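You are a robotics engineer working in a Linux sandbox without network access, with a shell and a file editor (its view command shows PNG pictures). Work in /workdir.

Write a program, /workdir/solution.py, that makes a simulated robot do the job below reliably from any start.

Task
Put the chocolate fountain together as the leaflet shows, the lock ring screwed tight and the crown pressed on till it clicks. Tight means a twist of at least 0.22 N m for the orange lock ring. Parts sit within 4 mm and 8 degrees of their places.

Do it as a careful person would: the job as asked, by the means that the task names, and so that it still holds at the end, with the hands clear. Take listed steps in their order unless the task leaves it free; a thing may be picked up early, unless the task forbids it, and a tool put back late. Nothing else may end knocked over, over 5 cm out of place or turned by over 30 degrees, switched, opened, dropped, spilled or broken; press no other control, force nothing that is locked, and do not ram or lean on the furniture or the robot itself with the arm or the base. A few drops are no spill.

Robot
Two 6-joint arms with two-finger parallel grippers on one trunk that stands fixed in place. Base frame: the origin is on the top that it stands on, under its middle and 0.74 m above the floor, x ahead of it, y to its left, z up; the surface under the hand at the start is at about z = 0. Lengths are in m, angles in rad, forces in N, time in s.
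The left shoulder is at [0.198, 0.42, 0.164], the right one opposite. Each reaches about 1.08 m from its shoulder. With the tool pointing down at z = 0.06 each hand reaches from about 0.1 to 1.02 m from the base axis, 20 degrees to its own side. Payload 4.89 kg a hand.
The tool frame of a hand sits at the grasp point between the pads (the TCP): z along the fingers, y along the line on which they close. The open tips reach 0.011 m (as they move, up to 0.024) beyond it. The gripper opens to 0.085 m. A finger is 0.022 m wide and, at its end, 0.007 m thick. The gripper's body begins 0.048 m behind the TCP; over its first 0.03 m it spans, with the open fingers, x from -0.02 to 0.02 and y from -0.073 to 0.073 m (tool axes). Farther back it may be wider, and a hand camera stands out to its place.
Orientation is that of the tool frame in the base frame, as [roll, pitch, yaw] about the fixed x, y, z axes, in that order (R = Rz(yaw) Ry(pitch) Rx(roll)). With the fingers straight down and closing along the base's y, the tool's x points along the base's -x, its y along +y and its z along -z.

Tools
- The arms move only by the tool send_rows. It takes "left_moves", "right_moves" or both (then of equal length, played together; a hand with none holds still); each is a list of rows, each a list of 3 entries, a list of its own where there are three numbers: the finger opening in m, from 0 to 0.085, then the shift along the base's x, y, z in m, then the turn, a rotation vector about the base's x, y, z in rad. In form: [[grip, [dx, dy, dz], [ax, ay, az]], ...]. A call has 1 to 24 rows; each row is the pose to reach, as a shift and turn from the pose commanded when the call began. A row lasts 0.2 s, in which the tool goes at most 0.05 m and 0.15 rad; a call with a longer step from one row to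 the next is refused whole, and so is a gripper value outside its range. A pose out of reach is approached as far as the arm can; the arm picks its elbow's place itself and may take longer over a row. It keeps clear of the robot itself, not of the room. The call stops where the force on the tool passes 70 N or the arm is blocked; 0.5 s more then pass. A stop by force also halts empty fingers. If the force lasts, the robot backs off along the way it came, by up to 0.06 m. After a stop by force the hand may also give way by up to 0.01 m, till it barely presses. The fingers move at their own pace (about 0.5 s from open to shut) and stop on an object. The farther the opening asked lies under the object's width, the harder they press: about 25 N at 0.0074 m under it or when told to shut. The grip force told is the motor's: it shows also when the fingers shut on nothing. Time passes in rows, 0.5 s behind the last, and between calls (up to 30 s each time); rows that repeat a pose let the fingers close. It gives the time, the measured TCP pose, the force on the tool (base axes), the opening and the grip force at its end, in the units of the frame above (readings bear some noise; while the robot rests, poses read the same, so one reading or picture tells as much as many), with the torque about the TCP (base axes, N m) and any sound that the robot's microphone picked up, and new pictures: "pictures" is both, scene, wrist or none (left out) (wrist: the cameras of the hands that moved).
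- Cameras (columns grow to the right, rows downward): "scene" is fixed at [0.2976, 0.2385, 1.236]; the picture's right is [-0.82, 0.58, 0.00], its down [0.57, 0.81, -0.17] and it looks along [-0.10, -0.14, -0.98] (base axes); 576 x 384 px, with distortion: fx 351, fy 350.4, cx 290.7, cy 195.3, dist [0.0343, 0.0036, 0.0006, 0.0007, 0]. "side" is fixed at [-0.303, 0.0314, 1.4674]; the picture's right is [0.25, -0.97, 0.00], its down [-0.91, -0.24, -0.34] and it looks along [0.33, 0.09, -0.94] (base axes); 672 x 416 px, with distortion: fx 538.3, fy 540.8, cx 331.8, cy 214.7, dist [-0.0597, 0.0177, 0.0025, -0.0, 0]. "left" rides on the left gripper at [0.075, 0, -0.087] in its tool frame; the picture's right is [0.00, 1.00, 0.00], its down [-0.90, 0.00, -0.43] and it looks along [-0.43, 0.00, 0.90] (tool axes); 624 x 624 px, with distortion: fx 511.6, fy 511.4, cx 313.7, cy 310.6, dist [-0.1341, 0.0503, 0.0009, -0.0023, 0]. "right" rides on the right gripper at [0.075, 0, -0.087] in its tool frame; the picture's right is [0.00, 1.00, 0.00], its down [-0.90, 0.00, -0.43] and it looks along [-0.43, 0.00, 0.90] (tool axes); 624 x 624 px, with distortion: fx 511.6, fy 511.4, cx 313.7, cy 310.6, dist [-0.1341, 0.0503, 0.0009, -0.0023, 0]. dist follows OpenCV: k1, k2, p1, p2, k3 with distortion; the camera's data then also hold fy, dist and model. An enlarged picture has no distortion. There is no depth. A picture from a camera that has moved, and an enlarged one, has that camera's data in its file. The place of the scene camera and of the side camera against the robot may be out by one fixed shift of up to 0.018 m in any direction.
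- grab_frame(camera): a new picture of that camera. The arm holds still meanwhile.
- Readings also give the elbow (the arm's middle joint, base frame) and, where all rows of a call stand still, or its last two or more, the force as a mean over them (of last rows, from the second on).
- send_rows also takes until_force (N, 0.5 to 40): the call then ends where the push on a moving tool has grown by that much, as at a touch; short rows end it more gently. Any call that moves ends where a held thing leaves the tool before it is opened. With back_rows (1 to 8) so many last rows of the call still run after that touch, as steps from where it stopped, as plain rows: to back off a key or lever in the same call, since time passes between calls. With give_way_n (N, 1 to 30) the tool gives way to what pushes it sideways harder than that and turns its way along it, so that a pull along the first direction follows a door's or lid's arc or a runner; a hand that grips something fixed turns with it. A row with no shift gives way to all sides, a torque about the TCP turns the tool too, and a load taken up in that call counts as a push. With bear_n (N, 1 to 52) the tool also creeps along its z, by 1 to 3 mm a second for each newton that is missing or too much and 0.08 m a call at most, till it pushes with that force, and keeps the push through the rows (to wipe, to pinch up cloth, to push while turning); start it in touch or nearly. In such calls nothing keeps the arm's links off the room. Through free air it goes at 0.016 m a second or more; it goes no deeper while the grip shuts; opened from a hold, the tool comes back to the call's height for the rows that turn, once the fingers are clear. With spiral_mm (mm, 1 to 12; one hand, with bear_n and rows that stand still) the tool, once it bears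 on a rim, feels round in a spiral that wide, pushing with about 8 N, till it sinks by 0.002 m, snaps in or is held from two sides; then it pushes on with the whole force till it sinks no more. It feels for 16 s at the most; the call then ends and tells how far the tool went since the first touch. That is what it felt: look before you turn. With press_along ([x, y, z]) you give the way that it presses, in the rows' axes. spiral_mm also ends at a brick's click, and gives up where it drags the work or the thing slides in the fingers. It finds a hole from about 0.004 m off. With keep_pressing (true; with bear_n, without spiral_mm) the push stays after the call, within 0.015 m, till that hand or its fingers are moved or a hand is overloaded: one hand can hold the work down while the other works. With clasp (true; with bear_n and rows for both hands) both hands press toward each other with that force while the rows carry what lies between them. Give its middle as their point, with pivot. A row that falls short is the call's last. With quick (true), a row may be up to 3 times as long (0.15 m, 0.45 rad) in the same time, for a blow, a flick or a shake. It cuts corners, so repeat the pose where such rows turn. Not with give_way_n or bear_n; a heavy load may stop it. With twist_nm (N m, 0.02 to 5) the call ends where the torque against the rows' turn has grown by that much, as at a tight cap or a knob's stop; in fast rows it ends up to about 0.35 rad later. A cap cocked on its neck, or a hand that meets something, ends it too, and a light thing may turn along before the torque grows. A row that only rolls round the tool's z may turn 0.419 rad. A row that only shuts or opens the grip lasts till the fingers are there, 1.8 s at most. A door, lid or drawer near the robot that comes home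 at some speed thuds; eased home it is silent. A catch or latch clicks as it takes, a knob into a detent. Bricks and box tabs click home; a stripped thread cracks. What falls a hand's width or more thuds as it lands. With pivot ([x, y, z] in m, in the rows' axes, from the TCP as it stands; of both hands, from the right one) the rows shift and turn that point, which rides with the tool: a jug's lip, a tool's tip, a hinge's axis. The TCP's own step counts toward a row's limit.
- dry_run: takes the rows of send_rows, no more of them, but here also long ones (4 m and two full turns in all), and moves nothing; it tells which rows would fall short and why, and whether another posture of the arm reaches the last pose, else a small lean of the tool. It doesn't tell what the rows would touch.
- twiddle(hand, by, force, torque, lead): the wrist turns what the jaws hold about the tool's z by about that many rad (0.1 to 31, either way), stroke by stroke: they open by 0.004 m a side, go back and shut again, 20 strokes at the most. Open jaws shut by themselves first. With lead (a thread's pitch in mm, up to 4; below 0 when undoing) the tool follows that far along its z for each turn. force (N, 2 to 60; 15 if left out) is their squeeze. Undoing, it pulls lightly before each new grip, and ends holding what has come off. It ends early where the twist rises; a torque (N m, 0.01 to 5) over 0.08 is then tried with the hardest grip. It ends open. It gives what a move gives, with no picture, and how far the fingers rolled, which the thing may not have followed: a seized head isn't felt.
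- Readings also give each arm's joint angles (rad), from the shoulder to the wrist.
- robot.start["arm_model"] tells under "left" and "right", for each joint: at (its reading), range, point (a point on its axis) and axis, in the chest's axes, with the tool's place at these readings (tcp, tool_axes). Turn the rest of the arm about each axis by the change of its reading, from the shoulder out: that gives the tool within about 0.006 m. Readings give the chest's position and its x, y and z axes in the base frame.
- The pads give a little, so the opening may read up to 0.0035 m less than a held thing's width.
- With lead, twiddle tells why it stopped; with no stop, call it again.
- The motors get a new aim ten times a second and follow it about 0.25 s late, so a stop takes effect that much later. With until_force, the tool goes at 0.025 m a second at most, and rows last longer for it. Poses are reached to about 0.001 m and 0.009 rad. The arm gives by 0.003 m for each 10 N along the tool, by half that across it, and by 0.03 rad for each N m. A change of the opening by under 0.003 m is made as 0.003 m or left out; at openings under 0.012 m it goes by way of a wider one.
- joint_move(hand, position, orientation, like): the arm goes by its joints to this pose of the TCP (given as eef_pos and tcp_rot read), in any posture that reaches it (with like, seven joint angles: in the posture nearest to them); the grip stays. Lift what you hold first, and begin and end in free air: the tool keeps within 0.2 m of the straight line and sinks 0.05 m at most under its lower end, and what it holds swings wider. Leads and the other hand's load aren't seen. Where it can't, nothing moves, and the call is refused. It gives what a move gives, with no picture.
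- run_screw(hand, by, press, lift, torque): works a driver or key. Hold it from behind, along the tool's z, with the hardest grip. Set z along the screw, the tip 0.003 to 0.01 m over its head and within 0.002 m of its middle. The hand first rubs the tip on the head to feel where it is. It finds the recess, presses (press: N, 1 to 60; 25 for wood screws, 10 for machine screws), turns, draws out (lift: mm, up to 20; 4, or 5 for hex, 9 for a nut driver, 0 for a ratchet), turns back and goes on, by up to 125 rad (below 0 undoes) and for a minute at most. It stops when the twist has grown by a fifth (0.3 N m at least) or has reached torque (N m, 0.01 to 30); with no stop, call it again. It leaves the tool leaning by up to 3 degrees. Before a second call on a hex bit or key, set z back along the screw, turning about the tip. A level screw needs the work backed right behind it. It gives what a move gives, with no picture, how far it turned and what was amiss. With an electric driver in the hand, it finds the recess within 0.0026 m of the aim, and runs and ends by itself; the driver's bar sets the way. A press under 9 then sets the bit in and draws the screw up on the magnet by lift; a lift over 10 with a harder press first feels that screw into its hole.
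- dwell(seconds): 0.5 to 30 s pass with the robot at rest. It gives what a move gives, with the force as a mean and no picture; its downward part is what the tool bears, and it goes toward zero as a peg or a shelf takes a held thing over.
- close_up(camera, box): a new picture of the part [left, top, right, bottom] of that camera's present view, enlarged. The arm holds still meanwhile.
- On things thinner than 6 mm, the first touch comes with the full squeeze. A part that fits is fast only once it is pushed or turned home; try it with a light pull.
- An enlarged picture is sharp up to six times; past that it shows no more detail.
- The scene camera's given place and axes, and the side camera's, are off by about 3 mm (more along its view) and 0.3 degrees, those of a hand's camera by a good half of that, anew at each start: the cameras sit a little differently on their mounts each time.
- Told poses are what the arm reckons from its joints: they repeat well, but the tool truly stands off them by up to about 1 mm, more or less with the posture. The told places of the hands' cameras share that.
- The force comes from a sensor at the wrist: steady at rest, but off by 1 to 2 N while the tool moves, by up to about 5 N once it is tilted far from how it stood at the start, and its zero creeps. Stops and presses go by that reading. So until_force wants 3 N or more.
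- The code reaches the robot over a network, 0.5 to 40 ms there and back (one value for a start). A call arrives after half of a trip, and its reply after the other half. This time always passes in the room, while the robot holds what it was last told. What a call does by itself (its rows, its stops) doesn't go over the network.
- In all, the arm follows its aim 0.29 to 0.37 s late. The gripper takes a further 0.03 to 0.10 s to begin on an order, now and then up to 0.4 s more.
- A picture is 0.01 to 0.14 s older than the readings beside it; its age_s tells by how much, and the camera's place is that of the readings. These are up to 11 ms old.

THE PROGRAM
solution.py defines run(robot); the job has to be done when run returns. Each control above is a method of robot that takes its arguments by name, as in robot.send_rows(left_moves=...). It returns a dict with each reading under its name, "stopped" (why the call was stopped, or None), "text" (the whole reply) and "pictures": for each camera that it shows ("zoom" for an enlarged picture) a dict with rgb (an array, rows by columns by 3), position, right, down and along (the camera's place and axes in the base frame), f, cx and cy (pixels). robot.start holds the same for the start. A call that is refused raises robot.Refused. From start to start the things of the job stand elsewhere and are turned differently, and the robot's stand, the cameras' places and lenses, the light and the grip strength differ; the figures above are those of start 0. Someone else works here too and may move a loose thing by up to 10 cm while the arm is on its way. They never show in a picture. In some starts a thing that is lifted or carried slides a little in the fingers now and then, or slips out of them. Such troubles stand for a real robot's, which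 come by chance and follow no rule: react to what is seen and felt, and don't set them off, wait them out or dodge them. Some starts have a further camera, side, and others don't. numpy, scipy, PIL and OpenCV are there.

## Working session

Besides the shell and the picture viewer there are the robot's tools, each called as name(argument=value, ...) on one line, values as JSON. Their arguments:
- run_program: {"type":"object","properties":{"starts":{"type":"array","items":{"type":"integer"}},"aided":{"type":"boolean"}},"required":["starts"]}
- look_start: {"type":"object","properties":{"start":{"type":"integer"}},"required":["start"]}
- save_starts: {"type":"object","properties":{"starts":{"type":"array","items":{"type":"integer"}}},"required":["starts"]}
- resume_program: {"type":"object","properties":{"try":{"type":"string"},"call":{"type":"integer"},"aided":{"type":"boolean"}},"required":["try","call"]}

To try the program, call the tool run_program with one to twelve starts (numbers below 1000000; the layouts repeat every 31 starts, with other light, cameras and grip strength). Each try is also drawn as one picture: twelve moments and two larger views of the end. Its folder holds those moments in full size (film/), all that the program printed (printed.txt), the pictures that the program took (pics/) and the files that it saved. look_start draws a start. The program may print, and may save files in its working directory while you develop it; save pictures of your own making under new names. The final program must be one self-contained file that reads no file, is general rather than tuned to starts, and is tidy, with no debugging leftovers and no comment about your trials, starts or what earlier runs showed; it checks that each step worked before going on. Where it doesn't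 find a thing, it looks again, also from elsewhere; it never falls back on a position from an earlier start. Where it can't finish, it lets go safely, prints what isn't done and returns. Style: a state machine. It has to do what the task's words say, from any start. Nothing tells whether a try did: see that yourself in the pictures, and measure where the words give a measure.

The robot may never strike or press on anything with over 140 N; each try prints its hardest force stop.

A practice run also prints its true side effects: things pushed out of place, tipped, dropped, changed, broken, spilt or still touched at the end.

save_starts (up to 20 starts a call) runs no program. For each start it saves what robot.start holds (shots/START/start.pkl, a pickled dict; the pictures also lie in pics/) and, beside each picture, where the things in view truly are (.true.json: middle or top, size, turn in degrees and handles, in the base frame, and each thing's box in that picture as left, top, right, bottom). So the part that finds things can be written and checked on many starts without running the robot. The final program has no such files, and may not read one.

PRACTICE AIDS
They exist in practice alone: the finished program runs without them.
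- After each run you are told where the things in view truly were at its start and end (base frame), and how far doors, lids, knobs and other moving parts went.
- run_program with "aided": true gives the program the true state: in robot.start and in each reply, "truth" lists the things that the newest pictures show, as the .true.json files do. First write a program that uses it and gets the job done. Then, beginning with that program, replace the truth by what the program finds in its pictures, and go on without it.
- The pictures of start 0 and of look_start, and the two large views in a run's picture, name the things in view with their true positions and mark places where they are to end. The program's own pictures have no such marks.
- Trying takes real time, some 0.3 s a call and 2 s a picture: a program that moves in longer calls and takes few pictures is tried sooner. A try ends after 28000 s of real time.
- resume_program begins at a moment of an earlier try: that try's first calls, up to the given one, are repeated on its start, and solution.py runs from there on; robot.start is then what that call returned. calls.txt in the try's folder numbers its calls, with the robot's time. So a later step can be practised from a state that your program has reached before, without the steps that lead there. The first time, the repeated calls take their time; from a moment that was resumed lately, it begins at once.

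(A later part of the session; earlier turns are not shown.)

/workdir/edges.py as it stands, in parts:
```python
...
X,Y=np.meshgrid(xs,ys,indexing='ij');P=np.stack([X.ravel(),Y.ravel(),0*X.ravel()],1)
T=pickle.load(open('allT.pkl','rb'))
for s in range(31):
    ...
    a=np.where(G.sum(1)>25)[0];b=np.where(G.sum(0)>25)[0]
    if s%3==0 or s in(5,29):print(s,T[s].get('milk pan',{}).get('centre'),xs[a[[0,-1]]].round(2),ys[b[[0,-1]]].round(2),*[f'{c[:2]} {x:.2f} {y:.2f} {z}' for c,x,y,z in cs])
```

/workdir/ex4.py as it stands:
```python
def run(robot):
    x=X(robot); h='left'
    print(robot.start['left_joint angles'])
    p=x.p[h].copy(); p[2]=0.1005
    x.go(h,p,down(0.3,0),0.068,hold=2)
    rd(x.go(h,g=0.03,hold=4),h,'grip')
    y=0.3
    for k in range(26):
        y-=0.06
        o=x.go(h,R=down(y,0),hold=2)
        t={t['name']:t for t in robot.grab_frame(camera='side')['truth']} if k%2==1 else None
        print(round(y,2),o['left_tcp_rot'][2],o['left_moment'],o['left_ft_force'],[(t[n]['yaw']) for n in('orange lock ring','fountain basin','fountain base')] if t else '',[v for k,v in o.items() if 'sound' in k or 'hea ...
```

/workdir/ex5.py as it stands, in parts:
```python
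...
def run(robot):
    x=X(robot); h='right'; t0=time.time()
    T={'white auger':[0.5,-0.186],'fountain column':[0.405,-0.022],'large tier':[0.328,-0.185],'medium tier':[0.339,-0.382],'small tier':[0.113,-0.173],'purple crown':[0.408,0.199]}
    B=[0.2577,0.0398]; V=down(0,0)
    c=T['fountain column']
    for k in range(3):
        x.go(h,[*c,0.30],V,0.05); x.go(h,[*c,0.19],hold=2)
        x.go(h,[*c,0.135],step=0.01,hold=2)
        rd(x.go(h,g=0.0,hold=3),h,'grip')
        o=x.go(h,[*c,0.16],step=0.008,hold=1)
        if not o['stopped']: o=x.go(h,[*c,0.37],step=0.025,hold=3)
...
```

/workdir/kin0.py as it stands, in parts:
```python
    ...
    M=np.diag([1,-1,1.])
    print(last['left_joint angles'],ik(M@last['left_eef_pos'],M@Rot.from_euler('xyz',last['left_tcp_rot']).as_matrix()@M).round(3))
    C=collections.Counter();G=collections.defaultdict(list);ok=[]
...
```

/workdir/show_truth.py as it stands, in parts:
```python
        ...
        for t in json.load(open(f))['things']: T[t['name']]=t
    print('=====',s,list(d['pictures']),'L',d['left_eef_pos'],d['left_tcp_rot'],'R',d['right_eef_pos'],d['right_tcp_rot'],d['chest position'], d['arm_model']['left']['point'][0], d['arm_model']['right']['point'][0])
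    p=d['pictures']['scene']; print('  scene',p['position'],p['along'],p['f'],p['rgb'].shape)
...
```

```bash
cd /workdir; cat > src/00_head.py <<'E'
"""Puts the chocolate fountain together as its leaflet shows.

The hand cameras find the parts and measure them by fitting their outlines. A model of both arms and of the
room chooses grips and paths. Force, sound and a further look check each step. The job itself is the state
machine `Assembly` at the end of this file. Lengths are in m and angles in rad, unless marked as mm.
"""
from dataclasses import dataclass, field

import cv2
import numpy as np
from scipy.spatial.transform import Rotation

MM = 0.001
UP = np.array([0.0, 0.0, 1.0])


# ---------------------------------------------------------------------------------------------------- geometry

def length(v):
    return np.linalg.norm(v, axis=-1)


def unit(v):
    return v / np.maximum(length(v), 1e-12)[..., None]


def dot(a, b):
    return np.sum(a * b, axis=-1)


def flat(v):
    """A point or a direction without its height."""
    return np.array([v[0], v[1], 0.0])


def turn(rotvec):
    return Rotation.from_rotvec(rotvec).as_matrix()


def rotvec_of(matrix):
    return Rotation.from_matrix(matrix).as_rotvec()


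def circle(count):
    """Unit vectors spread evenly round the z axis."""
    angle = 2 * np.pi * (np.arange(count) + 0.5) / count
    return np.stack([np.cos(angle), np.sin(angle), 0 * angle], axis=1)


def segment_distance(points, starts, ends):
    """Distances (..., points, segments) from points (..., points, 3) to segments (..., segments, 3)."""
    run = (ends - starts)[..., None, :, :]
    offset = points[..., :, None, :] - starts[..., None, :, :]
    share = np.clip(dot(offset, run) / (dot(run, run) + 1e-12), 0, 1)
    return length(offset - share[..., None] * run)


@dataclass
class Pose:
    """A place p with axes R (as columns)."""
    p: np.ndarray
    R: np.ndarray = field(default_factory=lambda: np.eye(3))

    @staticmethod
    def along(p, axis):
        """The pose at p whose z lies along the axis."""
        hinge = np.cross(UP, axis)
        angle = np.arctan2(length(hinge), axis[2])
        return Pose(np.array(p, float), turn(angle * (unit(hinge) if length(hinge) > 1e-9 else np.eye(3)[0])))

    @property
    def axis(self):
        return self.R[:, 2]

    @property
    def lean(self):
        return float(np.arccos(np.clip(self.R[2, 2], -1, 1)))

    def outward(self, local):
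        return self.p + np.asarray(local) @ self.R.T

    def inward(self, points):
        return (np.asarray(points) - self.p) @ self.R

    def carry(self, local):
        """Where a pose given in this one's axes is."""
        return Pose(self.outward(local.p), self.R @ local.R)

    def relate(self, other):
        """Another pose in this one's axes."""
        return Pose(self.inward(other.p), self.R.T @ other.R)

    def shifted(self, shift):
        return Pose(self.p + shift, self.R)

    def raised(self, height):
        return self.shifted(height * UP)


def tool_axes(yaw, tilt=0.0):
    """Fingers down, the camera trailing behind the heading. A negative tilt brings it over the fingertips."""
    return turn(yaw * UP) @ turn([0.0, -tilt, 0.0]) @ np.diag([-1.0, 1.0, -1.0])
E
cat > src/20_robot_model.py <<'E'


# ------------------------------------------------------------------------------------------ the robot's shape

SHOULDER_HEIGHT, UPPER_ARM, FOREARM, WRIST_SIDE, WRIST_LINK, HAND_LENGTH = 0.164, 0.425, 0.392, 0.134, 0.1, 0.2422
JOINT_MARGIN = 0.06
FULL_OPENING = 0.085
PAD_HALF_WIDTH = 0.011
PALM = 0.048
CAMERA_PLACE = np.array([0.075, 0.0, -0.087])
CAMERA_PITCH = 0.445
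CAMERA_AXIS = np.array([-np.sin(CAMERA_PITCH), 0.0, np.cos(CAMERA_PITCH)])

# Capsules (start, end, radius) of the camera mast between the arms.
MAST = [((0.0, 0.0, 0.0), (0.0, 0.0, 0.04), 0.05), ((-0.13, 0.0, 0.08), (0.05, 0.0, 0.09), 0.035),
        ((0.0, 0.0, 0.09), (-0.22, 0.0, 1.0), 0.025)]


def fingertip(opening):
    """How far the fingertips reach beyond the TCP: the fingers swing on links 57 mm long."""
    return 0.011 + 0.94 * (np.sqrt(0.05715 ** 2 - (opening / 2 - 0.0049) ** 2) - 0.043)


def hand_spheres(opening):
    """Spheres (x, y, z, radius) that cover the hand, in the tool frame."""
    half, tip = opening / 2, fingertip(opening)
    spheres = [(0, 0, z, 0.04) for z in (-0.125, -0.16, -0.2)]
    spheres += [(0.081, 0, -0.098, 0.024), (0.05, 0, -0.112, 0.015), (-0.04, 0, -0.1, 0.026), (0, 0, -0.072, 0.024)]
    for side in (-1, 1):
        spheres += [(0, side * 0.03, -0.072, 0.024), (0, side * 0.055, -0.068, 0.022),
                    (0, side * (half / 2 + 0.037), -0.046, 0.02), (0, side * (half + 0.02), tip - 0.046, 0.018),
                    (0, side * (half + 0.006), tip - 0.026, 0.012), (0, side * (half + 0.004), tip - 0.011, 0.011)]
    return np.array(spheres)


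class Kinematics:
    """One six-joint arm in its working posture: elbow up, wrist outward. The two arms mirror each other."""

    def __init__(self, model):
        self.foot = flat(model["point"][0])
        self.mirror = -np.sign(self.foot[1])
        self.limits = self.six(model["range"])

    @staticmethod
    def six(values):
        """The robot tells of seven joints, of which the third is fixed."""
        return np.delete(np.array(values, float), 2, axis=0)

    def _heading(self, q1):
        ahead = np.stack([np.cos(q1), self.mirror * np.sin(q1), 0 * q1], axis=-1)
        return ahead, self.mirror * np.cross(UP, ahead)

    def solve(self, places, axes):
        """Joint angles (n, 6) for tool poses; a row is NaN where its pose is out of reach."""
        tool_x, tool_z = axes[..., 0], axes[..., 2]
        wrist = places - HAND_LENGTH * tool_z - self.foot
        with np.errstate(invalid="ignore"):
            q1 = (np.arctan2(self.mirror * wrist[:, 1], wrist[:, 0])
                  - np.arcsin((WRIST_SIDE / length(wrist[:, :2]))))
            ahead, side = self._heading(q1)
            dip = np.arctan2(-dot(tool_z, ahead), -tool_z[..., 2])
            link = np.cos(dip)[:, None] * ahead - np.sin(dip)[:, None] * UP
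            out = dot(wrist, ahead) - WRIST_LINK * np.cos(dip)
            high = wrist[:, 2] - SHOULDER_HEIGHT + WRIST_LINK * np.sin(dip)
            q3 = np.arccos((out ** 2 + high ** 2 - UPPER_ARM ** 2 - FOREARM ** 2) / (2 * UPPER_ARM * FOREARM))
            q2 = np.arctan2(out, high) - np.arctan2(FOREARM * np.sin(q3), UPPER_ARM + FOREARM * np.cos(q3))
            q5 = np.arccos(dot(tool_z, side))
            q6 = np.arctan2(-self.mirror * dot(tool_x, np.cross(tool_z, link)), -dot(tool_x, link))
        q = np.stack([q1, q2, q3, q2 + q3 - dip, q5, q6], axis=1)
        usable = np.all((q > self.limits[:, 0] + JOINT_MARGIN) & (q < self.limits[:, 1] - JOINT_MARGIN), axis=1)
        usable &= (length(wrist[:, :2]) > WRIST_SIDE + 0.012) & (q3 > 0.25) & (np.abs(q5 - np.pi / 2) < 1.25)
        q[~usable] = np.nan
        return q

    def solve_poses(self, poses):
        return self.solve(np.array([pose.p for pose in poses]), np.array([pose.R for pose in poses]))

    def forward(self, q):
        """Tool places, tool axes and the links' capsules (starts, ends, radii) for joint angles (n, 6).

        The capsules are: foot, base, shoulder, upper arm, forearm, elbow and the two wrist links.
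        """
        q1, q2, q3, q4, q5, q6 = (q[:, [i]] for i in range(6))
        ahead, side = self._heading(q1[:, 0])
        foot = self.foot + 0 * ahead
        shoulder = foot + SHOULDER_HEIGHT * UP
        elbow = shoulder + UPPER_ARM * (np.sin(q2) * ahead + np.cos(q2) * UP)
        wrist = elbow + FOREARM * (np.sin(q2 + q3) * ahead + np.cos(q2 + q3) * UP)
        dip = q2 + q3 - q4
        link = np.cos(dip) * ahead - np.sin(dip) * UP
        tool_z = np.cos(q5) * side - np.sin(q5) * (np.sin(dip) * ahead + np.cos(dip) * UP)
        tool_x = -np.cos(q6) * link - self.mirror * np.sin(q6) * np.cross(tool_z, link)
        knee = wrist + WRIST_SIDE * side
        places = knee + WRIST_LINK * link + HAND_LENGTH * tool_z
        capsules = [(foot, foot + 0.02 * UP, 0.075), (foot + 0.06 * UP, foot + 0.184 * UP, 0.06),
                    (shoulder + 0.038 * side, shoulder + 0.158 * side, 0.06),
                    (shoulder + 0.138 * side, elbow + 0.138 * side, 0.05),
                    (elbow + 0.007 * side, wrist + 0.007 * side, 0.038),
                    (elbow + 0.02 * side, elbow + 0.155 * side, 0.06),
                    (wrist - 0.013 * side, wrist + 0.127 * side, 0.04),
                    (knee - 0.01 * link, knee + 0.11 * link, 0.04)]
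        starts, ends, radii = zip(*capsules)
        axes = np.stack([tool_x, np.cross(tool_z, tool_x), tool_z], axis=2)
        return places, axes, (np.stack(starts, axis=1), np.stack(ends, axis=1), np.array(radii))


def beads(capsules, which, count):
    """Spheres strung along some of the capsules: centres (n, spheres, 3) and radii."""
    starts, ends, radii = capsules
    share = np.linspace(0, 1, count)[None, None, :, None]
    centres = starts[:, which, None] * (1 - share) + ends[:, which, None] * share
    return centres.reshape(len(starts), -1, 3), np.repeat(radii[which], count)


def gaps_to_capsules(centres, radii, capsules, which=slice(None)):
    """The least gap (n,) between spheres and capsules."""
    starts, ends, thickness = capsules
    distance = segment_distance(centres, starts[:, which], ends[:, which])
    return (distance - radii[:, None] - thickness[which]).min(axis=(1, 2))
E
cat > src/30_room.py <<'E'


# --------------------------------------------------------------------------------------- the room and paths

LEAFLET_WIDTH, LEAFLET_DEPTH, LEAFLET_HEIGHT = 0.42, 0.193, 0.265
CLUTTER_HEIGHT = 0.1


@dataclass
class Room:
    """What an arm has to keep clear of, apart from itself."""
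    capsules: tuple             # the mast and the other arm
    posts: np.ndarray           # upright cylinders on the table: x, y, radius, height
    leaflet: Pose               # the middle of its lower edge, x pointing away from the robot; or None
    walls: np.ndarray           # the greatest x and y

    def gaps(self, centres, radii):
        """The least gap (n,) between spheres and the things on the table or the walls."""
        gap = (self.walls - centres[..., :2]).min(axis=-1)
        if len(self.posts):
            beside = length(centres[..., None, :2] - self.posts[:, :2]) - self.posts[:, 2]
            above = centres[..., None, 2] - self.posts[:, 3]
            outside = np.hypot(np.maximum(beside, 0), np.maximum(above, 0))
            gap = np.minimum(gap, (outside + np.minimum(np.maximum(beside, above), 0)).min(axis=-1))
        if self.leaflet is not None:
            x, y, z = np.moveaxis(self.leaflet.inward(centres), -1, 0)
            face = (z * LEAFLET_DEPTH - x * LEAFLET_HEIGHT) / np.hypot(LEAFLET_DEPTH, LEAFLET_HEIGHT)
            sides = [face, -x, x - LEAFLET_DEPTH, z - LEAFLET_HEIGHT, np.abs(y) - LEAFLET_WIDTH / 2 - 0.01]
            gap = np.minimum(gap, np.max(sides, axis=0))
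        return (gap - radii).min(axis=1)


class Planner:
    """Tells how much room one arm has in given postures, and finds paths between them."""

    def __init__(self, kinematics, room, opening, load=None):
        self.kinematics, self.room = kinematics, room
        self.hand = hand_spheres(opening)
        self.load = np.zeros((0, 4)) if load is None else load

    def clearance(self, q):
        """The room to spare (n,) beyond the needed margins; below zero, a posture is not allowed."""
        spare = np.full(len(q), -1.0)
        valid = np.flatnonzero(~np.isnan(q[:, 0]))
        for first in range(0, len(valid), 400):
            rows = valid[first:first + 400]
            spare[rows] = self._clearance(q[rows])
        return spare

    def _clearance(self, q):
        places, axes, own = self.kinematics.forward(q)
        hand, load = ((places[:, None] + np.einsum("nij,kj->nki", axes, spheres[:, :3]), spheres[:, 3])
                      for spheres in (self.hand, self.load))
        wrist = beads(own, [6, 7], 5)
        links = beads(own, [2, 3, 4, 5], 7)
        gaps = [gaps_to_capsules(*hand, own, slice(0, 5)) - 0.026,
                gaps_to_capsules(*wrist, own, slice(0, 4)) - 0.045,
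                (hand[0][..., 2] - hand[1])[:, hand[1] > 0.015].min(axis=1) - 0.008]
        for spheres, to_robot, to_things in ((hand, 0.035, 0.008), (wrist, 0.045, 0.02), (links, 0.045, 0.015)):
            gaps += [gaps_to_capsules(*spheres, self.room.capsules) - to_robot, self.room.gaps(*spheres) - to_things]
        if len(self.load):
            gaps += [gaps_to_capsules(*load, own, slice(0, 5)) - 0.008,
                     gaps_to_capsules(*load, self.room.capsules) - 0.008, self.room.gaps(*load) - 0.004]
        return np.min(gaps, axis=0)

    def clearance_of(self, poses):
        return self.clearance(self.kinematics.solve_poses(poses))

    def _upright_leg(self, q, height):
        """The postures on the way straight up from q to a height."""
        places, axes, _ = self.kinematics.forward(q[None])
        rise = height - places[0, 2]
        if rise < 0.005:
            return q[None]
        steps = np.linspace(0, rise, int(rise / 0.012) + 2)[1:, None]
        return np.vstack([q, self.kinematics.solve(places + steps * UP, np.repeat(axes, len(steps), axis=0))])

    @staticmethod
    def _swing(a, b):
        weight = np.array([1.0, 1.0, 1.0, 0.6, 0.6, 0.3])
        return np.linspace(a, b, int(np.max(np.abs(b - a) * weight) / 0.025) + 2)

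    def _lowest(self, q):
        places, axes, _ = self.kinematics.forward(q)
        spheres = np.vstack([self.hand, self.load])
        return (places[:, None, 2] + axes[:, 2] @ spheres[:, :3].T - spheres[:, 3]).min(axis=1)

    def route(self, start, goal):
        """Postures (n, 6) that lead up from start, across and down to goal; or None."""
        ends = np.array([start, goal])
        near_ends = np.minimum(self.clearance(ends) - 0.003, 0.0)
        top = self.kinematics.forward(ends)[0][:, 2].max()
        legs = []
        for height in [top] + [h for h in (0.16, 0.22, 0.28, 0.34, 0.4, 0.46, 0.52) if h > top + 0.02]:
            up, down = self._upright_leg(start, height), self._upright_leg(goal, height)
            if self.clearance(up).min() >= near_ends[0] and self.clearance(down).min() >= near_ends[1]:
                legs.append((up, down))
        legs.append((start[None], goal[None]))
        for wanted in (0.02, 0.0):
            for up, down in legs:
                across = self._swing(up[-1], down[-1])
                if self._passable(across, wanted):
                    return np.vstack([up, across, down[::-1]])
        for via in self._detours(start, goal):
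            for up, down in legs[::-2]:
                first, second = self._swing(up[-1], via), self._swing(via, down[-1])
                if self._passable(first, 0.0) and self._passable(second, 0.0):
                    return np.vstack([up, first, second, down[::-1]])
        return None

    def _passable(self, q, wanted):
        """Is there the wanted room all along? Close to its ends a swing may be as tight and low as they are."""
        places = self.kinematics.forward(q)[0]
        gone = np.stack([length(places - places[end]) + 0.1 * np.abs(q - q[end]).max(axis=1) for end in (0, -1)])
        lowest = self._lowest(q)
        if np.any(lowest < np.minimum(CLUTTER_HEIGHT + 0.015, (lowest[[0, -1], None] - 0.03 + 0.5 * gone).min(axis=0))):
            return False
        spare = self.clearance(q)
        return np.all(spare >= np.minimum(wanted, (spare[[0, -1], None] - 0.004 + 0.1 * gone).min(axis=0)))

    def _detours(self, start, goal):
        """Free postures to pass through, those that lengthen the way least first."""
        spread = np.array([0.7, 0.4, 0.4, 0.5, 0.4, 0.8])
        q = (start + goal) / 2 + spread * np.random.default_rng(0).normal(size=(500, 6))
        q = self.kinematics.solve(*self.kinematics.forward(q)[:2])
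        q = q[self.clearance(q) > 0.02]
        return q[np.argsort(length(q - start) + length(q - goal))][:40]
E
cat > t_reach.py <<'E'
exec(open('src/00_head.py').read());exec(open('src/20_robot_model.py').read());exec(open('src/30_room.py').read())
import pickle,time
T=pickle.load(open('allT.pkl','rb'));T[17]['orange lock ring']=dict(centre=[.129,.564,.007],size=[.054,.054,.014])
d=pickle.load(open('shots/0/start.pkl','rb'))
K={h:Kinematics(d['arm_model'][h]) for h in('left','right')}
for h in K:
    q=K[h].six(d[h+'_joint angles'])[None];p,R,c=K[h].forward(q);print(p,d[h+'_eef_pos'],K[h].solve(p,R)-q, R.round(3).tolist())
G={'fountain basin':(.048,.008),'orange lock ring':(.054,.0025),'white auger':(.01,.138),'fountain column':(.024,.112),'large tier':(.046,.024),'medium tier':(.04,.021),'small tier':(.034,.018),'purple crown':(.041,.003)}
yaws=np.radians(np.arange(-180,180,15));tilts=np.radians([0,-15,-30,-42,15,30,42])
for s in range(31):
    out=[]
    lf=T[s]['leaflet'];a=np.radians(lf['yaw']+90);Rl=turn(a*UP);L=Pose(flat(lf['centre'])-Rl[:,0]*.0965,Rl)
    pan=T[s].get('milk pan',{'centre':[.63,-.41]})['centre'];walls=np.array([pan[0]+.17,pan[1]+1.27])
    for n,(w,zl) in list(G.items())+[('fountain base',(.054,.08))]:
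        c=T[s][n]['centre'];res={}
        for h in K:
            o='left' if h=='right' else 'right'
            qo=K[o].solve((K[o].foot+[.42,.08*-K[o].mirror,.42])[None],tool_axes(0)[None]);st,en,ra=K[o].forward(qo)[2]
            caps=(np.concatenate([st,np.array([[m[0] for m in MAST]])],1),np.concatenate([en,np.array([[m[1] for m in MAST]])],1),np.r_[ra,[m[2] for m in MAST]])
            posts=np.array([[*t['centre'][:2],t['size'][0]/2,min(.056 if m=='fountain base' else 1,t['size'][2]+.006)] for m,t in T[s].items() if m in list(G)+['fountain base'] and m!=n])
            pl=Planner(K[h],Room(caps,posts,L,walls),w+.02)
            best=[]
            for t in tilts:
                P=[]
                for y in yaws:
                    R=tool_axes(y,t);p=np.array([c[0],c[1],zl+.006*abs(np.sin(t))])-R@[0,0,fingertip(w)]
                    P+=[Pose(p,R).raised(z) for z in(0,.04,.09)]
                cl=pl.clearance_of(P).reshape(-1,3).min(1);best.append((cl.max(),(cl>0).sum()))
            res[h]=best
        v={h:res[h][0][1] for h in K}
        if max(v.values())<3 or (n=='fountain base' and min(v.values())<20): out.append(n.split()[0 if 'tier' in n else -1]+' '+' '.join(h[0].upper()+str([int(b[1]) for b in res[h]]).replace(' ','')+'%d'%(1e3*max(b[0] for b in res[h])) for h in K if max(b[1] for b in res[h])))
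    if out:print(s,' | '.join(out))
E
time python3 t_reach.py
```

```text
[[0.1933941  0.77434958 0.28229012]] [0.1942, 0.7747, 0.2825] [[-2.22044605e-16  2.77555756e-16 -4.44089210e-16 -2.22044605e-16
   0.00000000e+00 -2.22044605e-16]] [[[-1.0, -0.002, -0.002], [-0.002, 1.0, -0.002], [0.002, -0.002, -1.0]]]
[[ 0.56096057 -0.00314859  0.31737965]] [0.5611, -0.0033, 0.3168] [[ 1.11022302e-16 -1.11022302e-16  2.22044605e-16  0.00000000e+00
   0.00000000e+00  0.00000000e+00]] [[[-1.0, -0.0, 0.002], [0.0, 1.0, 0.001], [-0.002, 0.001, -1.0]]]
0 basin L[0,7,11,11,8,7,5]32 R[0,3,4,4,6,4,4]32 | ring L[0,0,5,8,0,6,7]23 | small R[0,4,9,8,5,6,4]37 | base L[23,23,19,16,23,18,13]75 R[4,8,9,9,9,10,10]61
1 ring L[0,3,8,10,5,6,8]23 R[0,0,0,1,0,0,1]2 | small R[0,0,4,7,0,6,5]31 | crown L[0,3,8,6,4,7,4]22
2 basin L[0,6,8,7,6,6,3]28 | small L[0,0,4,3,5,4,1]33 R[0,7,10,12,7,9,5]38
3 basin L[0,7,10,9,6,7,4]32 | auger L[0,10,10,8,11,11,9]83 R[0,0,12,14,0,12,14]34 | small L[0,0,2,2,0,2,2]30 R[0,1,7,6,4,6,1]37
4 ring L[0,8,8,7,7,6,2]27 | small R[0,8,8,8,8,4,4]40
5 basin L[0,7,11,9,8,8,4]32 | small L[0,0,2,2,3,2,0]17 R[0,0,7,9,2,6,3]37
6 ring L[0,2,8,10,3,8,6]23 | small R[0,6,10,9,8,8,6]37
7 ring L[0,1,8,10,3,8,6]23 R[0,3,3,3,3,3,3]23 | small R[0,0,4,8,0,7,3]18
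8 ring L[0,0,2,4,0,3,3]14 | small L[0,0,3,4,3,3,2]18 R[0,0,4,4,4,4,2]18
9 basin L[0,6,10,12,6,9,8]30 R[0,6,5,4,6,5,4]30
10 ring L[0,8,12,5,8,8,3]19 | base L[23,19,14,14,18,12,11]66 R[0,0,0,5,0,4,5]22
11 ring L[0,0,3,5,0,5,4]22 | small L[0,0,0,2,0,2,2]19 R[0,4,9,9,5,8,3]37
12 ring L[0,0,6,9,0,6,6]23 R[0,0,1,0,0,1,0]8 | small L[0,0,5,5,6,5,4]31 R[0,11,12,12,10,10,4]40 | crown L[0,4,9,10,5,7,5]22 R[0,0,0,3,0,4,0]3
13 basin L[0,6,9,10,6,9,10]28 | ring L[0,0,7,9,0,5,6]23 | small R[0,2,7,10,5,6,3]37
14 small R[0,12,12,11,11,9,8]40
16 large R[0,8,11,9,8,8,6]44 | medium L[0,0,2,1,0,2,1]20 R[0,4,9,11,5,7,8]40
17 ring L[0,0,6,8,0,6,7]23
18 small R[0,5,9,9,7,7,6]37 | crown L[0,2,8,10,4,6,5]22
19 ring L[0,2,10,8,7,5,2]21 R[0,2,10,8,6,4,3]21 | small R[0,1,7,10,4,7,6]37 | crown L[0,0,5,8,0,6,7]22
20 basin L[0,12,13,13,10,11,10]32 R[0,1,7,6,7,7,6]28 | small R[0,4,8,10,5,7,2]32
21 basin L[0,12,13,13,11,11,10]32 R[0,0,0,2,0,4,5]14
22 small L[0,0,0,0,0,0,1]2 R[0,12,13,13,10,11,5]40 | crown L[0,10,12,2,9,8,1]26
23 basin L[0,9,11,12,8,7,6]32 R[0,0,4,4,6,4,4]28 | ring L[0,0,5,9,0,6,7]23
24 small R[0,0,7,6,3,6,4]36 | crown L[0,3,5,3,4,4,3]22 R[0,2,3,1,4,3,1]22
25 ring L[0,5,9,6,5,7,5]23 | small R[0,1,7,9,4,7,4]37
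26 ring L[0,0,3,3,0,2,3]10 | base L[23,23,19,18,23,17,15]71 R[10,9,11,11,10,12,12]68
27 basin L[0,3,5,4,2,3,1]21 R[0,0,0,0,0,1,0]9 | ring L[0,0,2,6,0,5,6]18 | small R[0,4,8,10,5,8,5]37
28 basin L[0,6,10,12,6,9,8]31 R[0,0,1,3,0,1,3]23 | ring L[0,9,11,6,8,6,5]27
29 ring L[0,0,0,5,0,1,4]13 | small R[0,2,8,10,5,6,6]37 | base L[23,17,10,8,15,6,5]52 R[0,0,0,1,0,0,0]5
30 basin L[0,13,13,13,11,11,9]32 R[0,4,4,5,4,4,4]32
real	0m23.340s
user	0m21.492s
sys	0m1.959s
```

```bash
cd /workdir && ls && wc -l src/*.py
```

```text
__pycache__
allT.pkl
edges.py
ex1.py
ex2.py
ex3.py
ex4.py
ex5.py
ex6.py
kin0.py
lay0.png
lay1.png
layouts.py
m.png
m2.png
meas.py
mont.py
pics
pr.sh
runs
shots
show_truth.py
solution.py
src
start0
t_reach.py
xlib.py
  102 src/00_head.py
  119 src/20_robot_model.py
  127 src/30_room.py
  348 total
```

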